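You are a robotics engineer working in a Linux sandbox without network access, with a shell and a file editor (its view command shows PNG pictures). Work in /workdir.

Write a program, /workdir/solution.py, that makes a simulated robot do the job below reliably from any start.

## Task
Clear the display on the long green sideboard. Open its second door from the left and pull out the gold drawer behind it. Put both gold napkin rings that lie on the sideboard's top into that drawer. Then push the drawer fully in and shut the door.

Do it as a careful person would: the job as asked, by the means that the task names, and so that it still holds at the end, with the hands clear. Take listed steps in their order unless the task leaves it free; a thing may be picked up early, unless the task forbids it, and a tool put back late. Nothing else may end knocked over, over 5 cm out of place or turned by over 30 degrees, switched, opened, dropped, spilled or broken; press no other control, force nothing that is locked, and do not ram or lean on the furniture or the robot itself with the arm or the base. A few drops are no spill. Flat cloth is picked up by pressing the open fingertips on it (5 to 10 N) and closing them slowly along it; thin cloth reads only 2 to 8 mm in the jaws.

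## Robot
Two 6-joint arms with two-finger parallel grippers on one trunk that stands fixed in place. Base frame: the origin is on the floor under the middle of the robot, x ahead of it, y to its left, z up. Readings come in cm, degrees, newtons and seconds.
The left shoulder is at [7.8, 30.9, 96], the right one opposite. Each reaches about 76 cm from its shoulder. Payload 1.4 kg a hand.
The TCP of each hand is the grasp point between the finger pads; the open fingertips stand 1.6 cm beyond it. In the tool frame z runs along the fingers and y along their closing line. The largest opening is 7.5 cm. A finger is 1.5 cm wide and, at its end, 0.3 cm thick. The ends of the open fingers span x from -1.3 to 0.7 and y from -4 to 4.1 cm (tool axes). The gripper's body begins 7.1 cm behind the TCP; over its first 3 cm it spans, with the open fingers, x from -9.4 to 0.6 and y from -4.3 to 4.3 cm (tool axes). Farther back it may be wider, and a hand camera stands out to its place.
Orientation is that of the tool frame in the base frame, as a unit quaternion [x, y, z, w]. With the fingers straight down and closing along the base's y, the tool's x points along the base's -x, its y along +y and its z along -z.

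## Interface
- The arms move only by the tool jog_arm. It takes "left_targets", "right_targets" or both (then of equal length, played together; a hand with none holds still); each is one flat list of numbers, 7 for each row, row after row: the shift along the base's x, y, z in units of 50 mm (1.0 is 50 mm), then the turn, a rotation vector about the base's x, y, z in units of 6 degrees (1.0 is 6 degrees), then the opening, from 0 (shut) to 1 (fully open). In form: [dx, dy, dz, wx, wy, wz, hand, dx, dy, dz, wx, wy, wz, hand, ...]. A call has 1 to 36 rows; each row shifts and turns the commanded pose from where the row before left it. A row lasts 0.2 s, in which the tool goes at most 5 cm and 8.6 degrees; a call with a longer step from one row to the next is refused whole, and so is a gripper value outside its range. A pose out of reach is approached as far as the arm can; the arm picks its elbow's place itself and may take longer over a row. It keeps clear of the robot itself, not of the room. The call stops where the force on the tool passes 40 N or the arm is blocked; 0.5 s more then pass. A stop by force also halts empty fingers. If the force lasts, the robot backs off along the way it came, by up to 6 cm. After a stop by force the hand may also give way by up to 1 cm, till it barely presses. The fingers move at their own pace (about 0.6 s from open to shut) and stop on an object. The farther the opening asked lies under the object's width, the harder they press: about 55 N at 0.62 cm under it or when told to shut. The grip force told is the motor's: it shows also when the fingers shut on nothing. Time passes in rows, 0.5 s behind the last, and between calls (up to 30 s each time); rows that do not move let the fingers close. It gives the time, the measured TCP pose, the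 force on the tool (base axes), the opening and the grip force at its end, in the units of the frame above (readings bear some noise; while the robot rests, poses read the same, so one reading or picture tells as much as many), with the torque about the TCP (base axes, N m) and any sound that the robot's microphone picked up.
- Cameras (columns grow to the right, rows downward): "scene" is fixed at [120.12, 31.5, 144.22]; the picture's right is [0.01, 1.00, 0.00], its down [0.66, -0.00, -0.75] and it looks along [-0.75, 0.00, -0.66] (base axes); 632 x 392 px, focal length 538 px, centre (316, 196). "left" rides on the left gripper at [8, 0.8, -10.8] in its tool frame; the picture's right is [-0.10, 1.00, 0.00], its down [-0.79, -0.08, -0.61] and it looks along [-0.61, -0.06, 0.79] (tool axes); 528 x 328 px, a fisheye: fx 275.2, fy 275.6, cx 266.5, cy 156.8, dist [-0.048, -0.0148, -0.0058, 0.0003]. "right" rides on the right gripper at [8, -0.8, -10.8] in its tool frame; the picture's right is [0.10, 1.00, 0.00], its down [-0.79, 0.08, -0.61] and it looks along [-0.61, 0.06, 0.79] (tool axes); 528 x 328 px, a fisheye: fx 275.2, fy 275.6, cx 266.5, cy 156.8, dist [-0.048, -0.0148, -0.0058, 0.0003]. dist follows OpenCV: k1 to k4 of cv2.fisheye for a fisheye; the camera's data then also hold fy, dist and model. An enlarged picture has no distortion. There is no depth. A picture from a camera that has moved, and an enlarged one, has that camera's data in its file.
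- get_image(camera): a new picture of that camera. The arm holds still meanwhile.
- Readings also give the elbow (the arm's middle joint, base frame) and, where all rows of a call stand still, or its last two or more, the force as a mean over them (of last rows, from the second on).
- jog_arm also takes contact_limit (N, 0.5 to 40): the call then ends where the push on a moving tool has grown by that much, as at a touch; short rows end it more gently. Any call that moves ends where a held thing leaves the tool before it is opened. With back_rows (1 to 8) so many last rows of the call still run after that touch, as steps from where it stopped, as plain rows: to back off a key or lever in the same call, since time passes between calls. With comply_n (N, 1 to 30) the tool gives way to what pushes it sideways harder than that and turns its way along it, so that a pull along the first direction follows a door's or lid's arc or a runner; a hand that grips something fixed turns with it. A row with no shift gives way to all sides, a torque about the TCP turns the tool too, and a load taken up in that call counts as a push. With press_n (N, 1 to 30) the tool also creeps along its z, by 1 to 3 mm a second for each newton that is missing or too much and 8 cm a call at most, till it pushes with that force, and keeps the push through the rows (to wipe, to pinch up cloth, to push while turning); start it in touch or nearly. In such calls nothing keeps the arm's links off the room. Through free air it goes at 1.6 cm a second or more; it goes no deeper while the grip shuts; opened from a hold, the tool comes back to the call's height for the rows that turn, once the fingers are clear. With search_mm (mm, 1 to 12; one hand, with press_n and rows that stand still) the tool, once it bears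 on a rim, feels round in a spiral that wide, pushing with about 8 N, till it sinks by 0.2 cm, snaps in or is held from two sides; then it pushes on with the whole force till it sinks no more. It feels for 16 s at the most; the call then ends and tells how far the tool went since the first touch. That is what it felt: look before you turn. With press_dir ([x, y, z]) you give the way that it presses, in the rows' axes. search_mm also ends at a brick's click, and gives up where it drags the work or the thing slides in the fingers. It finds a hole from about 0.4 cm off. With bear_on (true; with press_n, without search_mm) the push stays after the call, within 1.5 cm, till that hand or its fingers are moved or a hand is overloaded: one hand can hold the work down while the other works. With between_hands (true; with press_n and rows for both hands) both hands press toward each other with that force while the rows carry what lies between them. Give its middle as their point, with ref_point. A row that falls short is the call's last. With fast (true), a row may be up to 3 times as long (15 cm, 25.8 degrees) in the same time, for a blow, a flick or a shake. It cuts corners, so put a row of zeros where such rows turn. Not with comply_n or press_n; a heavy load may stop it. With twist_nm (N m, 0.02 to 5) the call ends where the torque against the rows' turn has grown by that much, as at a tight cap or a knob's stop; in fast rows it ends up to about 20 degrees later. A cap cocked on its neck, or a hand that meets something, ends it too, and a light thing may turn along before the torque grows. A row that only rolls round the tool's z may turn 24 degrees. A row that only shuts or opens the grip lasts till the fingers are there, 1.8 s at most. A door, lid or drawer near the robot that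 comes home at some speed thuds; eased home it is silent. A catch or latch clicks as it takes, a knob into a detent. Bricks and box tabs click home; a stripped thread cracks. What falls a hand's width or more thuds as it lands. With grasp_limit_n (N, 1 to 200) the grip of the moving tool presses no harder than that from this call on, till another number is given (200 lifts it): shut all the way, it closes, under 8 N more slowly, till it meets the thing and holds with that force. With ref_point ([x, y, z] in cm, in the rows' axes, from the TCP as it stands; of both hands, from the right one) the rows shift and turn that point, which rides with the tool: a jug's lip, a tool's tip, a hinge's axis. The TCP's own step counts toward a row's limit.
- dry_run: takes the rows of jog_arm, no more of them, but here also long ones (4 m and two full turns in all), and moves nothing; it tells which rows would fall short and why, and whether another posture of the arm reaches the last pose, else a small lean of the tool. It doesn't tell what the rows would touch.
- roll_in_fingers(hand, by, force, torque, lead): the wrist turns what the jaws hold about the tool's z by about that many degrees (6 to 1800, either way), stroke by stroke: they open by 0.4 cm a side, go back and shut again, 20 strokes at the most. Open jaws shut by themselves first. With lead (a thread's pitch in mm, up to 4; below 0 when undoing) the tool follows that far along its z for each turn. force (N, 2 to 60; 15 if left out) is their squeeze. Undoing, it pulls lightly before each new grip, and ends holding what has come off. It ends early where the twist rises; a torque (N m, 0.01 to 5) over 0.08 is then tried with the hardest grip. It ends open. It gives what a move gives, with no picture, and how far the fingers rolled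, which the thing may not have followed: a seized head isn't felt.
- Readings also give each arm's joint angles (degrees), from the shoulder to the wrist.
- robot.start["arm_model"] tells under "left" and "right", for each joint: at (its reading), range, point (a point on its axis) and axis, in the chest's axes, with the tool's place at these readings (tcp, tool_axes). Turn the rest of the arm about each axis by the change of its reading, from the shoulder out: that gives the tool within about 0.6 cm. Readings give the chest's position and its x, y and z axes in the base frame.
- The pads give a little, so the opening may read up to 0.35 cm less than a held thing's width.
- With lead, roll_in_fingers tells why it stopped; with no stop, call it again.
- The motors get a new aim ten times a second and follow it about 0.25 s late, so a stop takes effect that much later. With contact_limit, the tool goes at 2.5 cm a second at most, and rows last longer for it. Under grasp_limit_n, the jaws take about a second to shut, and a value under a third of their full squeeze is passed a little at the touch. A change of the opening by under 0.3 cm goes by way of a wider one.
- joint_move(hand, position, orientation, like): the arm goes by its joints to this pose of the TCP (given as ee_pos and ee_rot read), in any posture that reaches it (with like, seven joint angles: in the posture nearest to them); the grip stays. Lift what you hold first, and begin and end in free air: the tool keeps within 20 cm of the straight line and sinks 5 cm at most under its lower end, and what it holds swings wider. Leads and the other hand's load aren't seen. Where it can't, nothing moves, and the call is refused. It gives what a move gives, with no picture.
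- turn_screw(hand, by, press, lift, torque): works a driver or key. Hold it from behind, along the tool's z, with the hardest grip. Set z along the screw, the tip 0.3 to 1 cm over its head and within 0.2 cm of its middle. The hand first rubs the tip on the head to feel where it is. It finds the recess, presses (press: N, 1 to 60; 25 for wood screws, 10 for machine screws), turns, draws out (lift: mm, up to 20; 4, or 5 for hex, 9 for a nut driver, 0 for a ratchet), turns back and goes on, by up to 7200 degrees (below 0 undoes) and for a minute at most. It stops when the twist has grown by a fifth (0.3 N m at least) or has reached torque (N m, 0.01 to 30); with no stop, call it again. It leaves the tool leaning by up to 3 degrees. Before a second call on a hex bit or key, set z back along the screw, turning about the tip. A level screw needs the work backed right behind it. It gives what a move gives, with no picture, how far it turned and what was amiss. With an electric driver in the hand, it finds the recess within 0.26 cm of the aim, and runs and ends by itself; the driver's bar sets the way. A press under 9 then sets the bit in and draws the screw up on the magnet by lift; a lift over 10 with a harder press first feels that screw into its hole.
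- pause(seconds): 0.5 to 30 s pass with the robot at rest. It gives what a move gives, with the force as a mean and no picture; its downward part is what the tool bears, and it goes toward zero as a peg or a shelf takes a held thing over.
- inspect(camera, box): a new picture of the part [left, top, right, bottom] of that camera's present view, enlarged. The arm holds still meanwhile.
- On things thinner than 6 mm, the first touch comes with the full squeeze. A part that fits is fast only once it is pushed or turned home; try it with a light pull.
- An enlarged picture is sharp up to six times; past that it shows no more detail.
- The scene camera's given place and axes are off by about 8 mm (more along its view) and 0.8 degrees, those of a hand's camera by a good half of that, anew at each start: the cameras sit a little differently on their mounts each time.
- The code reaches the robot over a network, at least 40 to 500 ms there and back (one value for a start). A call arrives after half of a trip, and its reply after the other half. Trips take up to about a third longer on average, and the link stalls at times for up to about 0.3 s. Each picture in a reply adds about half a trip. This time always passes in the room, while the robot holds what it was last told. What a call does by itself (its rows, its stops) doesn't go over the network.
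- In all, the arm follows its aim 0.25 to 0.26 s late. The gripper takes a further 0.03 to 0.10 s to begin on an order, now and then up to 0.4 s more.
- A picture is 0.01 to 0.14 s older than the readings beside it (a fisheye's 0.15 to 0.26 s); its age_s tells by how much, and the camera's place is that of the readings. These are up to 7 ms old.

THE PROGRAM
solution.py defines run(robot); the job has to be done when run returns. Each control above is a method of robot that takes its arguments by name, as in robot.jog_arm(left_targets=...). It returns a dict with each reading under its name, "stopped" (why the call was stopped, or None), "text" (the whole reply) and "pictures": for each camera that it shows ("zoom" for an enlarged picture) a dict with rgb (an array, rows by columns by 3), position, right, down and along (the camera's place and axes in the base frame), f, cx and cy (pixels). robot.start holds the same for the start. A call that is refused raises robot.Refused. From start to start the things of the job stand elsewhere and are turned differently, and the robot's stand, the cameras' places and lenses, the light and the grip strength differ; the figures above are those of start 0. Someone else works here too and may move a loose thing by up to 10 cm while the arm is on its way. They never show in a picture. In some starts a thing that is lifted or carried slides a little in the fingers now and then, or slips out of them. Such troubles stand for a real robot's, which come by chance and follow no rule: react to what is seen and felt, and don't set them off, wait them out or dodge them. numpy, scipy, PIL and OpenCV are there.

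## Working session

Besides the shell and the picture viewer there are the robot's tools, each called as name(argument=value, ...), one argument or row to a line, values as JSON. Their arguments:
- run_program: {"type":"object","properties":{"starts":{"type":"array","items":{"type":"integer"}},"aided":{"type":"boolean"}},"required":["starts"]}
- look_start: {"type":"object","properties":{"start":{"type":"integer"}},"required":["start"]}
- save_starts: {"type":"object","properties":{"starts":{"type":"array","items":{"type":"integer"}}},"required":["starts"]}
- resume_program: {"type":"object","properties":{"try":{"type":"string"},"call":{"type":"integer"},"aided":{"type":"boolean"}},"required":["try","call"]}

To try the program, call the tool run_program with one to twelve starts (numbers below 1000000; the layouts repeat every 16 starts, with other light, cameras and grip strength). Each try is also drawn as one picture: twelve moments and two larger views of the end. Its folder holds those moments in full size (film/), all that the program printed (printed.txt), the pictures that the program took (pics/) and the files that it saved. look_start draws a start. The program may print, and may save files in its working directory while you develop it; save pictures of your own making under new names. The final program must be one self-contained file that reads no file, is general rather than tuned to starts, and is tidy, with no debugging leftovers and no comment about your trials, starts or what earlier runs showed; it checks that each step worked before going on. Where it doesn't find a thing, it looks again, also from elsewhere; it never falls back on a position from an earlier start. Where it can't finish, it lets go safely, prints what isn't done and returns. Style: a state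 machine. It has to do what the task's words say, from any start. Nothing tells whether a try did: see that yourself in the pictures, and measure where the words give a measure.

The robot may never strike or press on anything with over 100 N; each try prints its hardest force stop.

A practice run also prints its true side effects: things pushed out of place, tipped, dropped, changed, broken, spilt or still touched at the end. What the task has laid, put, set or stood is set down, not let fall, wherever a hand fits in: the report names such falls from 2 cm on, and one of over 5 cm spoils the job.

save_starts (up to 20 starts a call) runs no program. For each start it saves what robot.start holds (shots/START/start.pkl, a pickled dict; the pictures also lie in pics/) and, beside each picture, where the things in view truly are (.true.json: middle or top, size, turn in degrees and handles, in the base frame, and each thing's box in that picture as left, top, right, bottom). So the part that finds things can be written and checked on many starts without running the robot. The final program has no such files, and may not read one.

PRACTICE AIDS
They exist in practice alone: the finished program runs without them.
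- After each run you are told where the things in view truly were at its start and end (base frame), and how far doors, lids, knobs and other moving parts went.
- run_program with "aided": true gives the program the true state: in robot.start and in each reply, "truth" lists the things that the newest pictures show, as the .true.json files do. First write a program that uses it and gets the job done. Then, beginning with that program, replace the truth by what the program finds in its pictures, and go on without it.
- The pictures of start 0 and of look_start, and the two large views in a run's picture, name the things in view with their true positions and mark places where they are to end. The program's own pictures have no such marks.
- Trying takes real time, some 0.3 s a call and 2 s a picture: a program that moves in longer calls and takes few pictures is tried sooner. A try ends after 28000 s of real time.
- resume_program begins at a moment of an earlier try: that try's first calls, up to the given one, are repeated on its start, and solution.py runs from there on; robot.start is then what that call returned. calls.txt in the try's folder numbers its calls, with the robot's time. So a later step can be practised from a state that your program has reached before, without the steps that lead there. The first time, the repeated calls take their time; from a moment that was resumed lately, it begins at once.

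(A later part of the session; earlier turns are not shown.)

```bash
cd /workdir && sed -n 1,420p src/d_job.py
```

```text
# ---------------------------------------------------------------- the job

class Job:
    """The state machine. Each state is a method that gives the name of the next state."""

    # state: (how often it may be entered, what follows trouble in it, what follows when it is given up)
    STATES = {
        "find_sideboard": (2, "find_sideboard", "end"),
        "pull_door_ajar": (7, "check_door_open", "end"),
        "swing_door_open": (6, "check_door_open", "end"),
        "check_door_open": (12, "check_door_open", "end"),
        "pull_drawer": (6, "pull_drawer", "end"),
        "find_rings": (24, "find_rings", "push_drawer"),
        "pick_ring": (22, "find_rings", "push_drawer"),
        "draw_ring_near": (22, "find_rings", "push_drawer"),
        "stow_ring": (22, "find_rings", "push_drawer"),
        "check_ring": (22, "find_rings", "push_drawer"),
        "push_drawer": (4, "check_drawer_in", "end"),
        "check_drawer_in": (5, "push_drawer", "end"),
        "shut_door": (6, "check_door_shut", "end"),
        "check_door_shut": (8, "check_door_shut", "end"),
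    }
    STEPS = ["open the door", "pull out the drawer", "put both rings into the drawer",
             "push the drawer in", "shut the door"]

    def __init__(self, robot):
        self.robot, self.room = robot, Room()
        self.arms = [Arm(robot, self.room, name) for name in ("left", "right")]
        self.arms[0].other, self.arms[1].other = self.arms[::-1]
        self.eyes = Eyes(robot, self.room, self.arms)
        self.busy, self.done = self.arms[0], set()
        self.visits = Counter()
        self.held, self.tried = None, []             # the ring in the tool's frame; where rings were reached for
        self.knob_look = None                        # the arm and the pose that first saw the knob
        self.door_before, self.deeper = None, 0.0

    def run(self):
        state = "find_sideboard"
        while state != "end":
            self.visits[state] += 1
            tries, after_trouble, given_up = self.STATES[state]
            try:
                state = getattr(self, state)() if self.visits[state] <= tries else given_up
            except Trouble as trouble:
                print(f"{state}: {trouble}")
                self.let_go()
                state = after_trouble
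        self.let_go()
        for arm in self.arms:
            with suppress(Trouble):
                arm.park()
        missing = [step for step in self.STEPS if step not in self.done]
        print("Not done: " + "; ".join(missing) if missing else "The job is done.")

    def let_go(self):
        """Set down what is held, open the fingers and draw the hands back."""
        arm = self.busy
        with suppress(Trouble):
            if self.held and arm.width > 1.5:
                centre = arm.position + arm.axes @ self.held.centre
                drop = centre[2] - half_height(arm.axes @ self.held.axis) - self.room.floor_under(centre)
                arm.follow(arm.position - (drop + 0.6) * UP, arm.axes, 2.5, contact_limit=25)
            self.held = None
            if arm.opening < arm.width - 0.5:
                arm.grip(min(arm.width + 2.0, FULL_OPENING))
            for arm in self.arms:
                arm.retreat()

    def find_sideboard(self):
        def found():
            return any(self.eyes.find_front(camera) for camera in ("scene", "left", "right"))

        seen = found()
        for swing in (0, 45, -45, 90):
            if not seen:
                for arm in self.arms:
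                    arm.go(arm.home + [swing, 0, 0, 0, 0, 0], FULL_OPENING)
                seen = found()
        if not seen:
            raise Trouble("the sideboard is not seen")
        for arm in self.arms[::-1]:
            arm.park()
        self.room.rings, _ = self.eyes.survey(self.eyes.view("scene"))
        return "pull_door_ajar"

    # the door

    def pull_pose(self, angle, tilt):
        """The tool with its fingers beside the pull and their backs at the door's face."""
        axes = aim(self.room.yaw + 90 + angle, tilt)
        gap = 0.15 + 0.015 * np.maximum(36.0 - tilt, 0.0)
        corner = self.room.on_door(vectors(0.0, DOOR_FRONT_N - gap, DOOR_TOP_Z - 0.8), angle)
        return corner - axes @ [-1.3, 0.0, 1.6], axes

    def pull_door_ajar(self):
        room, tilts, plans = self.room, np.arange(17.0, 60.0, 4.0), []
        for arm in self.arms:
            position, axes = self.pull_pose(room.door, tilts)
            cost = arm.strain(position - 9 * axes[..., 2], axes, 6.0) + np.abs(tilts - 38) / 5
            for angle in (room.door, 13.0, 16.0, 19.0, 23.0):
                with supposing(room, door=angle):
                    cost = cost + arm.strain(*self.pull_pose(angle, tilts), 4.0, ("door", "pull", "other pull")) / 3
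                if angle >= 13:
                    plans.append((cost.min() + (23 - angle), arm, tilts[cost.argmin()], angle))
        cost, arm, tilt, goal = min(plans, key=lambda plan: plan[0])
        if not np.isfinite(cost):
            raise Trouble("the door's pull is out of reach")
        self.busy = arm
        position, axes = self.pull_pose(room.door, tilt)
        ahead = axes[:, 2]
        arm.travel(position - 9 * ahead, axes, 6.0)
        for stand_off, within in ((3.5, 0.5), (1.2, 0.3)):
            shift = self.eyes.measure_pulls(arm)
            room.shift(shift * [1, 1, 0])
            if np.linalg.norm(shift[:2]) > 1.8:
                return "pull_door_ajar"
            position = self.pull_pose(room.door, tilt)[0] + shift[2] * UP
            arm.move(position - stand_off * ahead, axes, 5.0)
            arm.settle(position - stand_off * ahead, within)
        arm.follow(position + 0.2 * ahead + 0.3 * heading(room.yaw + 90 + room.door), axes, 2.5, contact_limit=22)
        if abs(arm.grip(0.0) - PULL_WIDTH) > 0.5:
            raise Trouble("the fingers missed the door's pull")
        for angles in np.array_split(np.linspace(room.door, goal, 21)[1:], [3]):
            positions, turns = self.pull_pose(angles, tilt)
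            arm.move(positions + shift[2] * UP, turns, 4.0)
            room.door = angles[-1]
        arm.grip(5.5)
        away = arm.position - 3 * arm.axes[:, 2]
        arm.move([away, away - arm.axes[:, 2] + 5 * UP], speed=6.0)
        return "check_door_open"

    def pushing_poses(self, arm, angle, way):
        """Tool poses, with their costs, in which the shut fingers touch the door at this angle.

        Way is 1 for its inner face, to open it, and -1 for its outer face, to shut it.
        """
        room = self.room
        radius, swing, tilt, dip = grid([24, 30, 36, 41], np.arange(-60, 61, 15),
                                        [5, 15, 25, 35, 45, 53, 60, 66, 71], [3.0, 1.6, 0.5])
        spot = room.on_door(vectors(HINGE[0] - radius, DOOR_BACK_N if way > 0 else DOOR_FRONT_N, 0.0), angle)
        push = heading(room.yaw + angle - 90 * way)
        axes = aim(arm.bearing(spot) + swing, tilt)
        fingers = finger_spheres(0.0, 0.25)
        offsets = fingers[:, :3] @ np.swapaxes(axes, -1, -2)
        lows, leads = offsets[..., 2] - fingers[:, 3], offsets @ push + fingers[:, 3]
        lows -= (lowest := lows.min(1))[:, None]

        def lead(depth):
            return np.where(lows < depth[:, None], leads, -np.inf).max(1)

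        position = spot - lead(dip)[:, None] * push + (DOOR_TOP_Z - dip - lowest)[:, None] * UP
        with supposing(room, door=angle):
            cost = arm.strain(position, axes, 0.0, ("door",))
        cost += 1.5 * (lead(dip + 1) - lead(dip)) + 1.5 * (3 - dip) ** 2 + (41 - radius) / 12 + (swing / 50) ** 2
        return position, axes, cost

    def plan_push(self, arm, angles, way):
        """The best way for this arm to push the door through as many of the angles as it can."""
        steps = [self.pushing_poses(arm, angle, way) for angle in angles]
        position, axes, cost = steps[0]
        cost += arm.strain(position + 5 * UP, axes, 0.0, ("door",))
        chain, total = cheapest_chain([step[2] for step in steps], [arm.solve(*step[:2]) for step in steps], 0.012)
        return (np.array([step[0][k] for step, k in zip(steps, chain)]),
                np.array([step[1][k] for step, k in zip(steps, chain)]), total)

    def widest_opening(self):
        """The door is opened only as far as a hand can fetch it back from."""
        for angle in np.arange(90.0, 76.0, -1.0):
            if any(np.isfinite(self.pushing_poses(arm, angle + 1.5, -1)[2]).any() for arm in self.arms):
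                break
        return angle

    def push_door(self, goal, way):
        """Swing the door toward the goal with the fingertips, which reach down over its top edge."""
        room, plans = self.room, []
        count = max(2, int(abs(goal - room.door) / 4.5) + 1)
        for arm in self.arms:
            for margin in (6.0, 3.0, 1.0, -1.0):
                angles = np.linspace(room.door - way * margin, goal, count + 1)
                positions, axes, cost = self.plan_push(arm, angles, way)
                if len(positions) > 1:
                    reached = angles[len(positions) - 1]
                    plans.append((cost + 12 * abs(goal - reached) - 8 * margin, arm, positions, axes, reached))
                    break
        if not plans:
            raise Trouble("the door is out of reach")
        _, arm, positions, axes, reached = min(plans, key=lambda plan: plan[0])
        self.busy, self.door_before = arm, room.door
        positions = positions - self.deeper * UP
        arm.travel(positions[0] + 6 * UP, axes[0], 0.0)
        arm.settle(positions[0] + 6 * UP, 0.5)
        arm.follow(positions[0], axes[0], 2.5, contact_limit=25)
        arm.settle(positions[0], 0.7, 1)
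        if arm.position[2] > positions[0, 2] + 1.5:
            raise Trouble("the fingers did not get down beside the door")
        push = heading(room.yaw + reached - 90 * way)
        for first in range(1, len(positions) - 1, 4):
            last = min(first + 4, len(positions) - 1)
            arm.move(positions[first:last], axes[first:last], 4.0)
            arm.trim[2] = np.clip(arm.trim[2] + 0.7 * (positions[last - 1] - arm.position)[2], -2, 2)
        if reached > 0:
            arm.move(positions[-1], axes[-1], 2.0)
        else:
            self.press_home(arm, positions[-1], axes[-1], push)
        room.door = reached
        arm.move([arm.position - 2 * push, arm.position - 2.5 * push + 7 * UP], speed=6.0)

    @staticmethod
    def press_home(arm, position, axes, push):
        """Ease a door or drawer to about this pose and on, until it yields no more."""
        halts = 0
        for beyond in (0.0, 1.0, 1.8, 2.6, 3.4, 4.2):
            before, limit = arm.position, np.clip(25 + arm.force @ push, 10, 25)
            stopped = arm.follow(position + beyond * push, axes, 0.7, contact_limit=float(limit))
            if dot(arm.position - before, push) < 0.3:
                halts += bool(stopped)
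                if halts == 2 or dot(arm.command - arm.position, push) > 1.3:
                    return
        if not halts:
            raise Trouble("no stop was felt")

    def swing_door_open(self):
        self.push_door(self.widest_opening(), 1)
        return "check_door_open"

    def check_door(self):
        """Look at the door. If the fingers passed over it, they go deeper next time."""
        room, seen = self.room, self.eyes.measure_door()
        if self.door_before is not None and abs(seen - room.door) > 5 and abs(seen - self.door_before) < 5:
            self.deeper = min(self.deeper + 0.7, 2.1)
        self.door_before = None
        room.door = max((seen + room.door) / 2 if seen > 10 and abs(seen - room.door) < 6 else seen, 0.0)

    def check_door_open(self):
        self.check_door()
        if self.room.door < 10:
            return "pull_door_ajar"
        if self.room.door < min(self.widest_opening() - 4, 83.0):
            return "swing_door_open"
        self.done.add("open the door")
        return "pull_drawer"

    def shut_door(self):
        self.push_door(0.0, -1)
        return "check_door_shut"

    def check_door_shut(self):
        self.check_door()
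        if self.room.door > 0.8:
            return "shut_door"
        self.done.add("shut the door")
        return "end"

    # the drawer

    def knob_pose(self, drawn, axes):
        """The tool with the knob's head between the ends of its pads."""
        return self.room.knob_at(drawn) - axes @ [-0.3, 0.0, 0.5]

    def plan_pull(self, stops):
        room, plans = self.room, []
        swing, tilt = grid(np.arange(-40, 41, 5), np.arange(55, 86, 5))
        axes = aim(room.yaw + 90 + swing, tilt)
        for arm in self.arms:
            costs = []
            for drawn in stops:
                with supposing(room, drawer=drawn):
                    costs.append(arm.strain(self.knob_pose(drawn, axes), axes, 3.0, ("knob", "drawer", "carcass"))
                                 + (swing / 25) ** 2)
            costs[0] += arm.strain(self.knob_pose(stops[0], axes) - 7 * axes[..., 2], axes, 4.5)
            costs[0] += np.where(abs(swing) > 25, np.inf, (swing / 10) ** 2 + ((tilt - 75) / 8) ** 2)
            joints = [arm.solve(self.knob_pose(drawn, axes), axes) for drawn in stops]
            chain, cost = cheapest_chain(costs, joints, 0.03)
            if len(chain) == len(stops):
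                plans.append((cost, arm, axes[chain]))
        if not plans:
            raise Trouble("the drawer's knob is out of reach")
        return min(plans, key=lambda plan: plan[0])[1:]

    def pull_drawer(self):
        room = self.room
        travel = np.clip(4.5 + 2.0 * np.tan(np.radians(min(room.door, 88.0))), 19.0, 24.0)
        if room.drawer > travel - 4:
            self.done.add("pull out the drawer")
            self.eyes.survey(self.eyes.look_at(room.drawer_middle(), room.yaw + 90))
            return "find_rings"
        stops = np.linspace(room.drawer, travel, 7)
        arm, axes = self.plan_pull(stops)
        self.busy, ahead = arm, axes[0][:, 2]
        position = self.knob_pose(stops[0], axes[0])
        arm.travel(position - 7 * ahead, axes[0], 4.5)
        for stand_off, within in ((3.5, 0.4), (1.2, 0.3)):
            knob = self.eyes.measure_knob(arm)
            if stand_off < 2 and self.knob_look is None:
                self.knob_look = arm, arm.position, axes[0], knob[1]
            if room.drawer:
                room.drawer = max(room.knob[1] - knob[1], 0.0)
            room.knob = knob + [0.0, room.drawer, 0.0]
            position = self.knob_pose(room.drawer, axes[0])
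            arm.move(position - stand_off * ahead, axes[0], 5.0)
            arm.settle(position - stand_off * ahead, within)
        arm.follow(position + 0.7 * ahead, axes[0], 2.5, contact_limit=20)
        if not 0.6 < arm.grip(0.0) < 2.4:
            raise Trouble("the fingers missed the knob")
        start = room.local(arm.position)[1]
        stops = np.linspace(room.drawer, max(travel, room.drawer), len(axes))
        arm.follow(self.knob_pose(stops, axes)[1:], axes[1:], 4.0)
        room.drawer += start - room.local(arm.position)[1]
        arm.grip(4.5)
        arm.move(arm.position - 3.5 * arm.axes[:, 2], speed=5.0)
        drawn = room.knob[1] - self.eyes.measure_knob(arm)[1]
        if abs(drawn - room.drawer) > 2:
            room.drawer = max(drawn, 0.0)
        arm.move(arm.position + 8 * UP, speed=8.0)
        return "pull_drawer"

    def push_drawer(self):
        room, plans = self.room, []
        room.rings, room.stowed, room.coasters = [], [], []
        stops = np.linspace(room.drawer + 3, 0.0, 8)
        aside, swing, tilt = grid([-10, -6, 6, 10], np.arange(-45, 46, 15), np.arange(45, 86, 10))
        axes = aim(room.yaw + 90 + swing, tilt)

        def pose(drawn):
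            spot = room.point(vectors(KNOB[0] + aside, DRAWER_FRONT_N - drawn, KNOB[2] - 0.6))
            return spot - axes @ [-0.5, 0.0, 1.7]

        for arm in self.arms:
            costs = []
            for drawn in stops:
                with supposing(room, drawer=min(drawn, room.drawer)):
                    costs.append(arm.strain(pose(drawn), axes, 0.0, ("drawer", "drawer floor", "carcass"))
                                 + (swing / 30) ** 2 + ((tilt - 75) / 20) ** 2)
            costs[0] += arm.strain(pose(stops[0] + 3) + 3 * UP, axes, 0.0)
            for choice in np.unique(aside):
                chain, cost = cheapest_chain([np.where(aside == choice, c, np.inf) for c in costs],
                                             [arm.solve(pose(drawn), axes) for drawn in stops], 0.02)
                if len(chain) == len(stops):
                    plans.append((cost, arm, np.array([pose(d)[k] for d, k in zip(stops, chain)]), axes[chain]))
        if not plans:
            raise Trouble("the drawer's front is out of reach")
        _, arm, positions, axes = min(plans, key=lambda plan: plan[0])
        self.busy, inward = arm, heading(room.yaw + 90)
        arm.travel(positions[0] - 3 * inward + 3 * UP, axes[0], 0.0)
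        arm.move(positions[0], axes[0], 5.0)
        arm.settle(positions[0], 0.5)
        try:
            arm.move(positions[1:-1], axes[1:-1], 3.5)
            arm.trim[2] += positions[-2, 2] - arm.position[2]
            self.press_home(arm, positions[-1], axes[-1], inward)
        finally:
            room.drawer = np.clip(dot(positions[-1] - arm.position, inward), 0.0, room.drawer)
        arm.move(arm.position - 6 * inward, speed=6.0)
        return "check_drawer_in"

    def check_drawer_in(self):
        """The knob must be seen as far in as it was before the drawer was pulled."""
        room, (arm, position, axes, shut) = self.room, self.knob_look
        self.busy, ahead = arm, axes[:, 2]
        position = position - room.drawer * heading(room.yaw + 90) * (room.drawer > 1.5)
        arm.travel(position - 3 * ahead, axes, 4.5)
        arm.move(position, axes, 5.0)
        arm.settle(position, 0.4)
        room.drawer = max(shut - self.eyes.measure_knob(arm)[1], 0.0)
        arm.move(position - 3 * ahead, axes, 6.0)
        if room.drawer > 0.9:
            return "push_drawer"
        self.done.add("push the drawer in")
        return "shut_door"

    # the rings

    def find_rings(self):
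        """Look from one place after another, until a ring is found to pick up or both lie in the drawer.

        A ring that has fallen into the drawer or lies there on its side is picked up too, to be set down flat.
        """
        room = self.room

        def apart(rings, others):
            return [ring for ring in rings if all(gap_between(ring.centre, other.centre) > 4.0 for other in others)]

        for view in self.eyes.viewpoints():
            on_top, inside = ([room.on_floor(ring) for ring in rings] for rings in self.eyes.survey(view))
            room.stowed = apart(room.stowed, [ring for ring in inside if ring.axis[2] < 0.5])
            missing = max(RING_COUNT - len(room.stowed), 0)
            fallen = apart(inside, room.stowed)[:missing]
            seen = (on_top if len(inside) < RING_COUNT else []) + fallen
            room.rings = seen + apart(room.rings, seen)[:max(missing - len(seen), 0)]
            if any(np.isfinite(self.plan_pick(ring).cost) for ring in room.rings):
                return "pick_ring"
            room.stowed, room.rings = room.stowed + fallen, apart(room.rings, fallen)
            if len(inside) >= RING_COUNT:
                break
        else:
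            if len(room.stowed) < RING_COUNT:
                print("a ring is not seen anywhere within reach")
                return "push_drawer"
        self.done.add("put both rings into the drawer")
        return "push_drawer"

    @staticmethod
    def ring_pose(ring, axes, short):
        """The tool with its pads on both sides of a ring and their ends just over the floor.

        At the end of the arm's reach it stays short of that, and so much higher.
        """
        height = ring.centre[2] - half_height(ring.axis) + 0.5 - 1.3 * axes[..., 2, 2] - 1.0 * axes[..., 2, 0]
        grasp = vectors(-0.3 - 0.5 * short, 0.0, 0.3 + short)
        return vectors(*ring.centre[:2], height) - (axes @ grasp[..., None])[..., 0]

    @staticmethod
    def wall_pose(ring, axes):
        """The tool on its side, with the lower fingertip on the top just before the ring's near wall."""
        tip = ring.centre - (RING_RADIUS + 0.2) * unit(axes[..., 2] * [1, 1, 0]) - (RING_HEIGHT / 2 - 0.3) * UP
        return tip + WALL_OPENING / 2 * axes[..., 1] * np.sign(axes[..., 2, 1:2]) - axes @ [-0.3, 0.0, 1.6]

    def grasp_pose(self, ring, grasp):
```

```bash
cd /workdir && sed -n 420,603p src/d_job.py
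```

```text
    def grasp_pose(self, ring, grasp):
        return self.wall_pose(ring, grasp.axes) if grasp.by_wall else self.ring_pose(ring, grasp.axes, grasp.short)

    def grasps(self, arm, ring):
        """This arm's grasps round the ring, and by its wall, which reaches farther.

        A grasp that stays too short still serves to look at the ring from near by.
        """
        swing, tilt, short = grid(np.arange(-90, 91, 10), np.arange(0, 76, 3), [0.0, 0.4, 0.8, 1.1, 2.2, 3.5])
        axes = aim(arm.bearing(ring.centre) + swing, tilt)
        cost = (swing / 40) ** 2 + 12 * short + 100 * np.maximum(short - 0.8, 0)
        if ring.axis[2] > 0.5:
            cost += ((tilt - 30) / 14) ** 2
        else:
            cost += 200 * (axes[..., 1] @ ring.axis) ** 2 + np.minimum(tilt, abs(tilt - 60) + 6) / 2
        yield Grasp(cost, ring, arm, axes, short, False)
        if ring.axis[2] > 0.5 and ring.centre[2] > TOP_Z:
            swing, tilt, roll = grid(np.arange(-20, 21, 4), np.arange(44, 63, 2), [-90, 90])
            axes = aim(arm.bearing(ring.centre) + swing, tilt) @ Rotation.from_rotvec(
                np.radians(roll)[:, None] * UP).as_matrix()
            yield Grasp(30 + tilt / 2, ring, arm, axes, 0 * tilt, True)

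    def plan_pick(self, ring):
        """The best grasp of this ring; its cost is inf if there is none, or after too many tries."""
        room, plans = self.room, []
        tries = sum(gap_between(place, ring.centre) < 3 for place in self.tried)
        with supposing(room, rings=[other for other in room.rings if other is not ring]):
            for grasp in (grasp for arm in self.arms for grasp in self.grasps(arm, ring)):
                arm, axes, opening = grasp.arm, grasp.axes, WALL_OPENING if grasp.by_wall else RING_OPENING
                position, stand_off = self.grasp_pose(ring, grasp), self.ring_stand_off(ring, axes)
                cost = grasp.cost + arm.strain(position, axes, opening, ("top", "drawer floor", "coaster"))
                for away in (4 * UP - unit(axes[..., 2] * [1, 1, 0] + 1e-9) / 2, stand_off / 2, stand_off):
                    cost += arm.strain(position + away, axes, opening) / 3
                k = cost.argmin()
                plans.append(grasp._replace(cost=cost[k] + (8 * tries if tries < 6 else np.inf),
                                            axes=axes[k], short=grasp.short[k]))
        return min(plans, key=lambda plan: plan.cost)

    @staticmethod
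    def ring_stand_off(ring, axes):
        """From where the ring is looked at: behind the grasp, and with the camera over the top's edge."""
        rise = 4.0 if ring.centre[2] < TOP_Z else 2.0 + 13.0 * np.maximum(0.57 + axes[..., 2, 2:], 0.0)
        return rise * UP - 6.0 * axes[..., 2]

    def pick_ring(self):
        room = self.room
        grasp = min(map(self.plan_pick, room.rings), key=lambda plan: plan.cost)
        cost, ring, arm, axes, short, by_wall = grasp
        if not np.isfinite(cost):
            raise Trouble("a ring is out of reach")
        self.busy, stand_off = arm, self.ring_stand_off(ring, axes)
        self.tried.append(ring.centre)
        leeway = 2.0 if arm.solve(self.grasp_pose(ring, grasp), axes)[2] > 35 and not by_wall else 0.7
        arm.travel(self.grasp_pose(ring, grasp) + stand_off, axes, WALL_OPENING if by_wall else RING_OPENING)
        room.rings = [other for other in room.rings if other is not ring]
        seen = self.eyes.measure_ring(arm, ring)
        if seen is None:
            return "find_rings"
        if gap_between(seen.centre, ring.centre) > leeway or abs(seen.axis @ ring.axis) < 0.9 or short > 1.5:
            room.rings = room.rings + [room.on_floor(seen)]
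            return "pick_ring"
        position = self.grasp_pose(seen, grasp) + 0.45 * stand_off
        arm.move(position, axes, 6.0)
        arm.settle(position, 0.4)
        ring = self.eyes.measure_ring(arm, seen)
        if ring is None or gap_between(seen.centre, ring.centre) > 2.0:
            arm.retreat()
            return "find_rings"
        position = self.grasp_pose(ring, grasp)
        arm.follow(position, axes, 2.5, contact_limit=22)
        arm.settle(position, 0.4, 2)
        if np.linalg.norm(arm.position - position) > 1.3:
            raise Trouble("the fingers did not get around the ring")
        if by_wall:
            return "draw_ring_near"
        if not 2.0 < arm.grip(0.0) < 5.2:
            arm.grip(RING_OPENING)
            raise Trouble("the fingers missed the ring")
        self.held = Ring(arm.axes.T @ (ring.centre - arm.position) * [1, 0, 1], arm.axes.T @ ring.axis)
        return "stow_ring"

    def draw_ring_near(self):
        """Pinch the ring's wall, with the lower finger kept in its place, and draw it to a free spot near by."""
        room, arm = self.room, self.busy
        axes, outward = arm.command_axes, heading(arm.bearing(arm.position))
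        half = WALL_OPENING / 2 * axes[:, 1] * np.sign(axes[2, 1])
        turn, length = grid(np.arange(-50, 51, 10), [4.0, 6.0, 8.0])
        ways = -length[:, None] * turned(outward, turn)
        spots = np.r_[arm.position[:2], TOP_Z + 1] + 2.7 * outward + ways
        gaps = distances(spots, [s for s in room.solids() if s[0] in ("ring", "ornament", "vase", "bowl")]).min(1)
        cost = arm.strain(arm.position + ways + UP, np.broadcast_to(axes, (len(ways), 3, 3)), WALL_OPENING, ("top",))
        cost += ways @ outward + np.maximum(6.0 - gaps, 0) ** 2
        cost[room.local(spots)[:, 1] < TOP_EDGE_N + 5] = np.inf
        if not np.isfinite(cost.min()):
            raise Trouble("there is no free spot to draw the ring to")
        start, way = arm.position, ways[cost.argmin()]
        arm.opening, arm.trim = 0.0, np.zeros(3)
        arm.follow(start - half, axes, 2.5)
        arm.grip(0.0)
        arm.move([start - half + 0.3 * way + 0.8 * UP, start - half + way + 0.8 * UP], axes, 3.0)
        arm.follow(start - half + way, axes, 2.0, contact_limit=15)
        arm.opening = WALL_OPENING
        arm.move(start + way, axes, 2.5)
        arm.move(start + way + 2 * UP - 6 * axes[:, 2], axes, 5.0)
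        return "find_rings"

    def plan_stow(self, arm):
        """A free place in the drawer, as the pose that sets the held ring down there as flat as can be."""
        room, held = self.room, self.held
        gripped = np.degrees(np.arctan2(-arm.axes[2, 0], -arm.axes[2, 2]))
        u, depth, swing, tilt = grid(np.arange(12, 30, 2.1), np.arange(5, 14, 1.5), np.arange(-60, 61, 15),
                                     [t for t in gripped + np.arange(-60, 61, 10) if -8 < t < 66])
        spots = room.point(vectors(u, DRAWER_FRONT_N - room.drawer + depth, DRAWER_FLOOR_Z))
        axes = aim(arm.bearing(spots) + swing, tilt)
        spots[:, 2] += half_height(axes @ held.axis)
        positions = spots - axes @ held.centre
        above = positions + (TOP_Z + 4 - DRAWER_FLOOR_Z) * UP
        cost = arm.strain(positions + 0.4 * UP, axes, 6.0, ("drawer floor",))
        cost += (arm.strain(above, axes, 5.0) + arm.strain((positions + above) / 2, axes, 5.0)) / 2
        gaps = distances(spots, [s for s in room.solids() if s[0] in ("ring", "coaster", "drawer")]).min(1)
        gaps = np.minimum(gaps, TOP_EDGE_N - room.local(spots)[:, 1])
        cost += np.where(gaps > RING_RADIUS + 0.8, np.maximum(5.5 - gaps, 0) ** 2, np.inf)
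        cost += np.maximum(np.abs(u - np.mean(DRAWER_U)) - 4.0, 0) ** 2
        lean = np.degrees(np.arccos(np.minimum(np.abs(axes @ held.axis)[:, 2], 1.0)))
        cost += (np.minimum(lean, 60) / 8) ** 2 + (swing / 40) ** 2 + gap_between(above, arm.position) / 15
        k = cost.argmin()
        if not np.isfinite(cost[k]):
            raise Trouble("no free place in the drawer is in reach")
        return spots[k], positions[k], axes[k]

    def plan_carry(self, arm, goal, goal_axes):
        """Poses that keep the ring low and over the top or the drawer, up to just above the goal."""
        room, plans = self.room, []
        u, n, z = room.local(arm.position)
        inward = -heading(arm.bearing(arm.position)) * (arm.joints[2] < 30)
        for lift in (4.0, 6.5, 9.0, 14.0, 17.0):
            corners = [arm.position + lift * UP + inward, np.r_[goal[:2], z + lift]]
            if z > TOP_Z:
                corners.insert(1, room.point([np.clip(u, 6.0, 35.0), np.clip(n, 6.0, 9.0), z + lift]))
            share = np.r_[0.0, np.cumsum(np.linalg.norm(np.diff(corners, axis=0), axis=1) + 0.01)]
            t = np.linspace(0.0, 1.0, 15)
            positions = vectors(*(np.interp(t * share[-1], share, c) for c in np.transpose(corners)))
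            turn = np.radians(turn_between(arm.axes, goal_axes))
            axes = Rotation.from_rotvec(np.outer(t, turn)).as_matrix() @ arm.axes
            joints = arm.solve(positions - 1.2 * UP, axes)
            beyond = np.maximum(np.maximum(JOINT_LOW + 3 - joints, joints - JOINT_HIGH + 3), 0).max()
            gap = arm.clearance(joints, 4.4, arm.other.joints).min()
            plans.append((lift + 10 * max(1.5 - gap, 0) + beyond, positions, axes))
        return min(plans, key=lambda plan: plan[0])[1:]

    def stow_ring(self):
        arm = self.busy
        spot, goal, goal_axes = self.plan_stow(arm)
        positions, axes = self.plan_carry(arm, goal, goal_axes)
        arm.trim = np.zeros(3)
        arm.move(positions[0], axes[0], 6.0)
        arm.move(np.vstack([positions[1:], goal + 2 * UP]), np.concatenate([axes[1:], [goal_axes]]), 10.0)
        arm.settle(goal + 2 * UP, 0.7, 1)
        arm.follow(goal - 0.8 * UP, goal_axes, 2.5, contact_limit=15)
        if arm.position[2] > goal[2] + 1.0:
            arm.follow(goal - 1.2 * UP, goal_axes, 2.0, contact_limit=22)
        if arm.width < 1.5:
            raise Trouble("the ring slipped out of the fingers")
        arm.grip(arm.width + 1.6)
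        self.held = None
        self.room.stowed.append(Ring(spot, UP))
        arm.move(goal + 11 * UP, goal_axes, 8.0)
        return "check_ring"

    def check_ring(self):
        """Look where the ring that was set down has come to rest."""
        room = self.room
        spot = room.stowed[-1].centre
        _, inside = self.eyes.survey(self.eyes.look_at(spot))
        ring = min(inside, key=lambda seen: gap_between(seen.centre, spot), default=None)
        if ring is None:
            raise Trouble("the ring is not seen in the drawer from here")
        if gap_between(ring.centre, spot) < 3.5 or len(room.stowed) == 1:
            room.stowed[-1] = room.on_floor(ring)
        return "find_rings"


def run(robot):
    Job(robot).run()
```

```bash
cd /workdir && cat src/c_eyes.py && cat src/c_view.py
```

```text
class Eyes:
    """Takes pictures and finds the things of the job in them."""

    def __init__(self, robot, room, arms):
        self.robot, self.room, self.arms = robot, room, arms
        self.scene_origin = None
        self.mounts = {arm.name: (0.0, np.zeros(3)) for arm in arms}    # how sure; the camera's offset

    # taking pictures

    def view(self, camera):
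        """A new picture, with its camera put right: a hand's by the fingers, the scene's by the sideboard."""
        reply = self.robot.pause(seconds=0.5)
        view = View(self.robot.get_image(camera=camera)["pictures"][camera])
        if camera == "scene" and self.scene_origin is not None:
            view.position += self.room.origin - self.scene_origin
        for arm in self.arms:
            arm.read(reply)
            if arm.name == camera:
                if self.mounts[camera][0] < 0.85 and arm.width > 4:
                    self.mounts[camera] = max(self.mounts[camera], view.fit_fingers(arm), key=lambda fit: fit[0])
                view.position += arm.axes @ self.mounts[camera][1]
        return view

    def look_at(self, point, facing=None):
        """Bring a hand's camera over the point, if it can be done looking the way that facing gives."""
        swing, tilt, distance = grid(np.arange(-75, 76, 15), np.arange(0, 51, 10), [24, 29, 35])
        plans = []
        for arm in self.arms:
            yaw = arm.bearing(point) + swing
            axes = aim(yaw, tilt)
            eye = point - distance[:, None] * (axes @ CLEAR_SIGHT)
            position = eye - axes @ CAMERA
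            cost = np.where(self.room.in_sight(eye, point), arm.strain(position, axes, FULL_OPENING), np.inf)
            cost += (tilt / 15) ** 2 + ((distance - 29) / 6) ** 2 + 6 * arm.parked
            cost += np.linalg.norm(arm.solve(position, axes) - arm.joints, axis=1) / 40
            if facing is not None:
                cost += 5 * (1 - np.cos(np.radians(yaw - facing)))
            plans.append((cost.min(), arm, position[cost.argmin()], axes[cost.argmin()]))
        cost, arm, position, axes = min(plans, key=lambda plan: plan[0])
        if not np.isfinite(cost):
            raise Trouble("no camera can be brought to look there")
        arm.travel(position, axes, FULL_OPENING)
        return self.view(arm.name)

    def looks_at(self, points, facing=None):
        for point in points:
            try:
                yield self.look_at(point, facing)
            except Trouble:
                continue

    def viewpoints(self):
        """Pictures of the top and the drawer from ever more places, the handiest first."""
        room = self.room
        for arm in self.arms:
            if not arm.parked:
                yield self.view(arm.name)
        yield self.view("scene")
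        for arm in self.arms:
            arm.park()
        yield self.view("scene")
        middle, along = room.drawer_middle(), heading(room.yaw)
        yield from self.looks_at([middle, *room.point([(u, 13.0, TOP_Z + 1) for u in (12, -10, 32)]),
                                  middle - 15 * along, middle + 15 * along,
                                  *room.point([(u, 26.0, TOP_Z + 1) for u in (0, -15)])], room.yaw + 90)

    # the furniture

    def fit_pull(self, view, origin, yaw, u=0.0):
        """Where the origin would have to be for a pull to lie as it is seen, and how well it shows."""
        shift, score = view.fit(view.light, [origin + turned(pull_shape(u), yaw)], 1.2, 0.5, 0.0)
        middle = turned(PULL + [u, 0, 0], yaw)
        return view.at_height(origin + middle + shift, PULL[2]) - middle, score

    def find_front(self, camera):
        """Find the sideboard by the edge of its top and its leftmost pair of pulls."""
        view, fronts = self.view(camera), []
        for origin, yaw in pull_pairs(view):
            yaw, edge = fit_edge(view, origin, yaw, 12.0)
            (origin, second), (again, first) = (self.fit_pull(view, origin, yaw, u) for u in (0.0, -PULL_SPACING))
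            near = min(gap_between(arm.foot, origin) for arm in self.arms) < 85
            if near and edge > 0.35 and min(first, second) > 0.65 and gap_between(origin, again) < 1.5:
                fronts.append((dot(origin, heading(yaw)), (origin + again) / 2, yaw))
        if fronts:
            _, self.room.origin, self.room.yaw = min(fronts, key=lambda front: front[0])
            self.scene_origin = self.room.origin if camera == "scene" else None
        return bool(fronts)

    def measure_pulls(self, arm):
        """How far the door's pull lies, to this hand, from where it was thought to be.

        Its range is told by how far from the first door's pull it shows.
        """
        room, view = self.room, self.view(arm.name)
        pulls = np.array([room.on_door(PULL, room.door), room.point(PULL - [PULL_SPACING, 0, 0])])
        shapes = room.on_door(pull_shape(0.0), room.door), room.point(pull_shape(-PULL_SPACING))
        fits = []
        for seed in view.blobs(view.light, pulls[0] + patch(7.0, 0.4) @ view.frame(pulls[0]), 1.6, 0.2, most=4):
            shifts, scores = zip(*(view.fit(view.light, [shape + seed - pulls[0]], 1.4, 0.8, 0.2) for shape in shapes))
            fits.append((min(scores), pulls + seed - pulls[0] + shifts))
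        score, seen = max(fits, key=lambda fit: fit[0], default=(0.0, None))
        if score < 0.55:
            raise Trouble("the door's pull is not seen")
        scale = view.angle_between(*(pulls - pulls[0] + seen[0])) / view.angle_between(*seen)
        return view.position + scale * (seen[0] - view.position) - pulls[0]

    def door_angle(self, view):
        """The door's angle by its pull, against the first door's pull where that shows; None if not seen."""
        room = self.room
        origin, yaw = room.origin, room.yaw
        first = room.point(PULL - [PULL_SPACING, 0, 0])
        for seed in view.blobs(view.light, first + patch(3.2, 0.4), 1.7, 0.3, most=1):
            seen, score = self.fit_pull(view, origin + seed - first, yaw, -PULL_SPACING)
            seen_yaw, edge = fit_edge(view, seen, yaw, 6.0)
            if score > 0.7 and edge > 0.35:
                origin, yaw = seen + turned([-PULL_SPACING, 0, 0], yaw) + turned([PULL_SPACING, 0, 0], seen_yaw), seen_yaw
        with supposing(room, origin=origin, yaw=yaw):
            def angle_of(point):
                u, n, _ = room.local(point) - HINGE
                return np.degrees(np.arctan2(-n, -u) - np.arctan2(HINGE[1] - PULL[1], HINGE[0]))

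            angles, outward = grid(np.arange(-2.0, 103.0, 0.5), np.arange(-3.0, 3.1, 0.5))
            fits = []
            for seed in view.blobs(view.light, room.on_door(PULL + vectors(outward, 0, 0), angles), 1.7, 0.08):
                facing = yaw + angle_of(seed)
                seen, score = self.fit_pull(view, seed - turned(PULL, facing), facing)
                pull = seen + turned(PULL, facing)
                if score > 0.5:
                    fits.append((score, angle_of(pull)))
        return max(fits)[1] if fits else None

    def measure_door(self):
        """The door's angle, looked for first where the door is thought to be."""
        room = self.room
        guesses = [room.door] + sorted([5.0, 25.0, 45.0, 65.0, 85.0], key=lambda angle: abs(angle - room.door))
        for view in self.looks_at(room.on_door(PULL, np.array(guesses))):
            angle = self.door_angle(view)
            if angle is not None:
                return angle
        raise Trouble("the door is not seen")

    def measure_knob(self, arm):
        """Where the drawer's knob is to this hand, in the sideboard's frame."""
        view, knob = self.view(arm.name), self.room.knob_at(self.room.drawer)
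        fits = []
        places = knob + patch(4.0, 0.25) @ view.frame(knob)
        for seed in view.blobs(view.gold + 0.5 * view.light, places, KNOB_RADIUS, 0.02, most=4):
            shift, score = view.fit(view.gold, [seed + ball_shape(KNOB_RADIUS + 0.03)], 0.5, 0.2)
            fits.append((score - 0.04 * np.linalg.norm(seed + shift - knob), seed + shift))
        score, knob = max(fits, key=lambda fit: fit[0], default=(0.0, None))
        if score < 0.5:
            raise Trouble("the drawer's knob is not seen")
        return self.room.local(knob)

    # loose things

    def top_places(self, height):
        room = self.room
        places = room.point(vectors(*grid(np.arange(-35, 50, 0.8), np.arange(TOP_EDGE_N, 36, 0.8)), TOP_Z + height))
        return places[distances(places, [s for s in room.solids() if s[0] in ("lamp", "bowl")]).min(1) > 1]

    def drawer_places(self, height):
        u, n = grid(np.arange(*DRAWER_U, 0.8), np.arange(DRAWER_FRONT_N - self.room.drawer + 1, 14, 0.8))
        return self.room.point(vectors(u, n, DRAWER_FLOOR_Z + height))

    def fit_ring(self, view, seed):
        """The ring at this place, with its score.

        A flat ring mirrors what it stands on and looks darker than that; one on its side shines.
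        """
        close = view.lens is not None
        shift, score = view.fit(view.gold, [seed + ring_shape(UP)], 1.6 if close else 1.0, 0.3, 0.15 * close)
        best = score, Ring(seed + shift, UP)
        around = circle(RING_RADIUS, 16)[:, :2] @ view.frame(seed)[:2]
        ring, ground = (np.ma.median(np.ma.masked_invalid(
            [view.sample(view.light, seed + shift + size * around) for size in sizes]))
            for sizes in ((0.3, 0.55, 0.8), (1.45, 1.8)))
        if close and score > 0.35 and ring > ground - 0.06:
            centre, yaw = view.at_height(seed + shift, seed[2] + 0.5), 90.0
            for turns in (np.arange(-90, 90, 22.5), (-8, 0, 8)):
                fits = [(*view.fit(view.gold, [centre + ring_shape(heading(yaw + turn))], 1.0, 0.3), yaw + turn)
                        for turn in turns]
                shift, lying, yaw = max(fits, key=lambda fit: fit[1])
            if lying > max(score + 0.07, 0.68):
                best = lying, Ring(centre + shift, heading(yaw))
        return best

    def rings_at(self, view, seeds, floor):
        """The rings that are seen at these places on a floor, as they lie to the camera."""
        rings = []
        for score, ring in sorted((self.fit_ring(view, seed) for seed in seeds[:4]), key=lambda fit: -fit[0]):
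            height = floor + half_height(ring.axis)
            if view.lens is None:
                ring = Ring(view.at_height(ring.centre, height), UP)
            placed = abs(ring.centre[2] - height) < 3.5 and self.room.floor_under(ring.centre) == floor
            if score > 0.55 and placed and all(
                    gap_between(ring.centre, view.at_height(other.centre, ring.centre[2])) > 3.2 for other in rings):
                rings.append(ring)
        return rings

    def rings_among(self, view, places):
        seeds = view.blobs(view.gold, places, RING_RADIUS, 0.12, most=8)
        seeds = [seed for seed in seeds if self.room.in_sight(view.position, seed + UP)]
        return self.rings_at(view, seeds, self.room.floor_under(places[0]))

    def measure_ring(self, arm, ring):
        """The ring as it lies to this hand, or None if it is no longer there."""
        room, view = self.room, self.view(arm.name)
        seeds = view.blobs(view.gold, ring.centre + patch(3.5, 0.35) @ view.frame(ring.centre), RING_RADIUS, 0.1, most=2)
        near = [seen for seen in self.rings_at(view, seeds, room.floor_under(ring.centre))
                if gap_between(seen.centre, ring.centre) < 4.0]
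        self.note_ornament(view)
        return min(near, key=lambda seen: gap_between(seen.centre, ring.centre), default=None)

    def note_ornament(self, view):
        room, fits = self.room, []
        for seed in view.blobs(view.pale, self.top_places(2.5), 2.6, 0.02, most=5):
            shape = seed - 2.5 * UP + turned(obelisk_shape(), room.yaw)
            shift, score = view.fit(view.pale, [shape], 1.5, 0.06, 0.0)
            if score > 0.65 and room.in_sight(view.position, seed):
                fits.append((score, view.at_height(seed + shift, seed[2])))
        if fits:
            room.ornaments = [max(fits, key=lambda fit: fit[0])[1]]

    def note_coasters(self, view):
        room = self.room
        for seed in view.blobs(view.pale, self.drawer_places(0.8), 4.0, 0.03, most=3):
            shift, score = view.fit(view.light, [seed + circle(4.6)], 1.5, 0.4, 0.0)
            if score > 0.5 and room.in_sight(view.position, seed):
                seed = view.at_height(seed + shift, seed[2])
                room.coasters = [other for other in room.coasters if gap_between(other, seed) > 7] + [seed]

    def survey(self, view):
        """The rings that the view shows on the top and in the drawer; notes the other loose things too."""
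        self.note_ornament(view)
        on_top = self.rings_among(view, self.top_places(RING_HEIGHT / 2))
        if self.room.drawer < 10:
            return on_top, []
        self.note_coasters(view)
        return on_top, self.rings_among(view, self.drawer_places(RING_HEIGHT / 2))


# ---------------------------------------------------------------- pictures

class View:
    """A picture with its camera's data, and the features that things are told apart by."""

    def __init__(self, picture):
        self.position = np.array(picture["position"], float)
        self.axes = np.array([picture[key] for key in ("right", "down", "along")], float).T
        self.focal = np.array([picture["f"], picture.get("fy", picture["f"])])
        self.centre = np.array([picture["cx"], picture["cy"]])
        self.lens = picture["dist"] if picture.get("model") == "fisheye" else None
        logs = cv2.GaussianBlur(np.log(np.asarray(picture["rgb"], np.float32) + 8), (0, 0), 0.8)
        self.colours = red, green, blue = np.moveaxis(logs, -1, 0)
        self.light = (red + green) / 2
        self.gold = self.light - blue
        self.pale = (red + blue) / 2 - green + 0.1 * self.light

    def project(self, points):
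        x, y, z = np.moveaxis((points - self.position) @ self.axes, -1, 0)
        off = np.hypot(x, y) + 1e-9
        angle = np.minimum(np.arctan2(off, z), 1.45)
        if self.lens is None:
            radius = np.tan(angle)
        else:
            radius = np.where(angle < 1.0, angle * np.polyval([*self.lens[::-1], 1.0], angle ** 2), 9.0)
        return self.centre + self.focal * vectors(x, y) * (radius / off)[..., None]

    def frame(self, point):
        """Rows: two directions across the line of sight to the point, and that line."""
        sight = unit(point - self.position)
        across = unit(np.cross(self.axes[:, 1], sight))
        return np.stack([across, np.cross(sight, across), sight], -2)

    def at_height(self, point, z):
        """The point slid along its line of sight to this height."""
        return self.position + (point - self.position) * (z - self.position[2]) / (point[2] - self.position[2])

    def angle_between(self, a, b):
        return np.arccos(unit(a - self.position) @ unit(b - self.position))

    def sample(self, image, points):
        return pixel_values(image, self.project(points))

    def blobs(self, image, centres, radius, least, most=6):
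        """The centres at which a thing of this radius stands out in the image, strongest first."""
        around = circle(radius, 12)[:, :2] @ self.frame(centres)[:, :2]
        core, middle, outside = (self.sample(image, centres[:, None] + size * around) for size in (0.25, 0.55, 1.5))
        contrast = np.nan_to_num((core + middle).mean(1) / 2 - np.sort(outside, 1)[:, 7])
        found = []
        while len(found) < most and contrast.max() > least:
            found.append(centres[contrast.argmax()])
            apart = np.linalg.norm((centres - found[-1]) @ self.frame(found[-1])[:2].T, axis=1)
            contrast[apart < 1.3 * radius] = 0.0
        return found

    def outline(self, shape, count=48):
        """Points along the silhouette of a convex shape, and its outward normals in the picture."""
        pixels = self.project(shape)
        hull = cv2.convexHull(pixels.astype(np.float32), returnPoints=False)[:, 0]
        loop = np.r_[hull, hull[0]]
        sides = np.diff(pixels[loop], axis=0) + 1e-9
        length = np.r_[0.0, np.cumsum(np.linalg.norm(sides, axis=1))]
        at = (np.arange(count) + 0.5) / count * length[-1]
        points = vectors(*(np.interp(at, length, shape[loop, k]) for k in range(3)))
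        return points, unit(sides[np.searchsorted(length, at) - 1])[:, ::-1] * [1, -1]

    def fit(self, image, shapes, reach, contrast, depth=0.15):
        """The shift that lays the shapes' outlines on a fall of the image's value, and how well (0 to 1).

        It is sought within reach across the line of sight, and within that share of the range along it.
        """
        shift = np.zeros(3)
        steps = vectors(*grid(np.linspace(-1, 1, 9), np.linspace(-1, 1, 9), np.linspace(-1, 1, 5 if depth else 1)))
        for level in range(5):
            points, normals = map(np.concatenate, zip(*(self.outline(shape + shift) for shape in shapes)))
            middle = points.mean(0)
            distance = np.linalg.norm(middle - self.position)
            span = np.array([reach, reach, depth * distance]) * np.array([0.45, 0.45, 0.55]) ** level
            shifts = (steps * span) @ self.frame(middle)
            pixels = self.project(points + shifts[:, None])
            gap = normals * max(1.5, self.focal[0] / distance * max(span[0] / 4, 0.1))
            fall = np.nan_to_num(pixel_values(image, pixels - gap) - pixel_values(image, pixels + gap))
            scores = np.tanh(fall / contrast).mean(1)
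            shift += shifts[scores.argmax()]
        return shift, scores.max()

    def fit_fingers(self, arm):
        """How well this hand's fingers show (0 to 1), and by them its camera's offset in the tool frame."""
        corners = np.array([(FINGER_OUTLINE + [0, arm.width / 2, 0]) * [1, side, 1] for side in (-1, 1)])
        corners = arm.position + corners @ arm.axes.T
        sides, counts = np.diff(corners, axis=1), [10, 5, 1, 10, 10]
        shares = np.concatenate([(np.arange(count) + 0.5) / count for count in counts])[:, None]
        starts, sides = (np.repeat(part, counts, axis=1) for part in (corners[:, :-1], sides))
        points = starts + shares * sides
        normals = unit(self.project(points + 0.05 * sides) - self.project(points))[..., ::-1] * [1, -1]
        steps = vectors(*grid(np.linspace(-1.3, 1.3, 11), np.linspace(-1.3, 1.3, 11), np.linspace(-2, 2, 9)))
        offset = np.zeros(3)
        for level in range(5):
            offsets = offset + 0.4 ** level * steps @ self.axes.T
            pixels, gap = self.project(points - offsets[:, None, None]), normals * max(1.3, 4 * 0.5 ** level)
            change = np.nan_to_num([pixel_values(image, pixels + gap) - pixel_values(image, pixels - gap)
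                                    for image in self.colours])
            scores = np.tanh(np.sqrt(change.mean(0) ** 2 + 9 * change.var(0)) / 0.3).mean((1, 2))
            offset = offsets[scores.argmax()]
        return scores.max(), offset @ arm.axes


def pixel_values(image, pixels):
    return ndimage.map_coordinates(image, [pixels[..., 1], pixels[..., 0]], order=1, cval=np.nan)


def circle(radius, count=24):
    return radius * heading(np.arange(count) * 360.0 / count)


def patch(reach, step):
    side = np.arange(-reach, reach + step / 2, step)
    return vectors(*grid(side, side), 0.0)


def pull_shape(u):
    profile = [(3.05, 74.1), (0.8, 74.1), (0.0, 73.9), (-0.45, 73.5), (-0.45, 73.3), (3.05, 73.9)]
    return np.array([(u + side * PULL_WIDTH / 2, n, z) for side in (-1, 1) for n, z in profile])


def ring_shape(axis):
    """The part of a ring that shows its colour; its very rim blends with what lies behind."""
    across = Rotation.align_vectors([axis], [UP])[0].apply(circle(RING_RADIUS))
    return 0.94 * np.concatenate([across + end * RING_HEIGHT * axis for end in (-0.5, 0.5)])


def ball_shape(radius):
    return np.concatenate([circle(radius * np.cos(a)) + radius * np.sin(a) * UP for a in np.linspace(-1.45, 1.45, 12)])


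def obelisk_shape():
    return np.array([(x * half, y * half, z) for z, half in ((0.0, 2.2), (1.0, 2.2), (7.8, 0.8), (9.0, 0.05))
                     for x in (-1, 1) for y in (-1, 1)])


def pull_pairs(view):
    """Where two bright pulls seem to stand side by side on dark doors, as (origin, yaw)."""
    cell = 0.5
    x, y = np.meshgrid(np.arange(-20, 105, cell), np.arange(-115, 115, cell), indexing="ij")
    places = vectors(x, y, DOOR_TOP_Z)
    light, gold = (cv2.GaussianBlur(view.sample(image, places), (5, 5), 1.0) for image in (view.light, view.gold))
    spots = np.argwhere(light - ndimage.minimum_filter(np.nan_to_num(light, nan=9.0), 13) > 0.7)
    spots = spots[gold[tuple(spots.T)] > np.nanmedian(gold)]
    pulls = [(0.0, 1.3, 0), (-PULL_SPACING, 1.3, 0)]
    doors = [(u, n, 0) for u in (4.0, -PULL_SPACING / 2, -PULL_SPACING - 4) for n in (1.0, -2.0)]
    doors += [(0.0, -2.5, 0), (-PULL_SPACING, -2.5, 0)]
    tops = [(u, 10.0, 0) for u in (-15, -4, 8)]
    yaws = np.arange(0.0, 360.0, 7.5)
    strength = np.zeros((len(yaws), len(spots)))
    for k, yaw in enumerate(yaws):
        cells = spots[:, None] + turned(np.array(pulls + doors + tops) - pulls[0], yaw)[:, :2] / cell
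        values = np.nan_to_num(pixel_values(light.T, cells), nan=np.nanmedian(light))
        dark = values[:, 2:10].max(1)
        strength[k] = np.minimum(values[:, :2].min(1) - dark, 2 * (np.median(values[:, 10:], 1) - dark))
    found = []
    while len(found) < 3 and len(spots) and strength.max() > 0.3:
        k, best = np.unravel_index(strength.argmax(), strength.shape)
        origin = places[tuple(spots[best])] * [1, 1, 0] - turned(pulls[0], yaws[k])
        found.append((origin, yaws[k]))
        strength[:, np.linalg.norm(spots - spots[best], axis=1) * cell < 12] = 0.0
    return found


def fit_edge(view, origin, yaw, sweep):
    """The heading of the top's front edge, sought within sweep of yaw, and how well it shows (0 to 1)."""
    u, offset, spread = np.arange(-50.0, 100.0, 1.5), 0.0, 2.0
    for _ in range(4):
        turns, offsets = grid(np.linspace(-sweep, sweep, 17), np.linspace(-spread, spread, 13))
        top, front = (view.sample(view.light, origin + turned(
            vectors(u, TOP_EDGE_N + offset + offsets[:, None] + side * max(spread / 3, 0.4), TOP_Z),
            yaw + turns[:, None])) for side in (1, -1))
        scores = np.nan_to_num(np.tanh((top - front) / 0.6)).sum(1)
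        best = scores.argmax()
        yaw, offset, sweep, spread = yaw + turns[best], offset + offsets[best], sweep / 3, spread / 2.5
    return yaw, scores[best] / max(np.isfinite(top[best]).sum(), 20)
```

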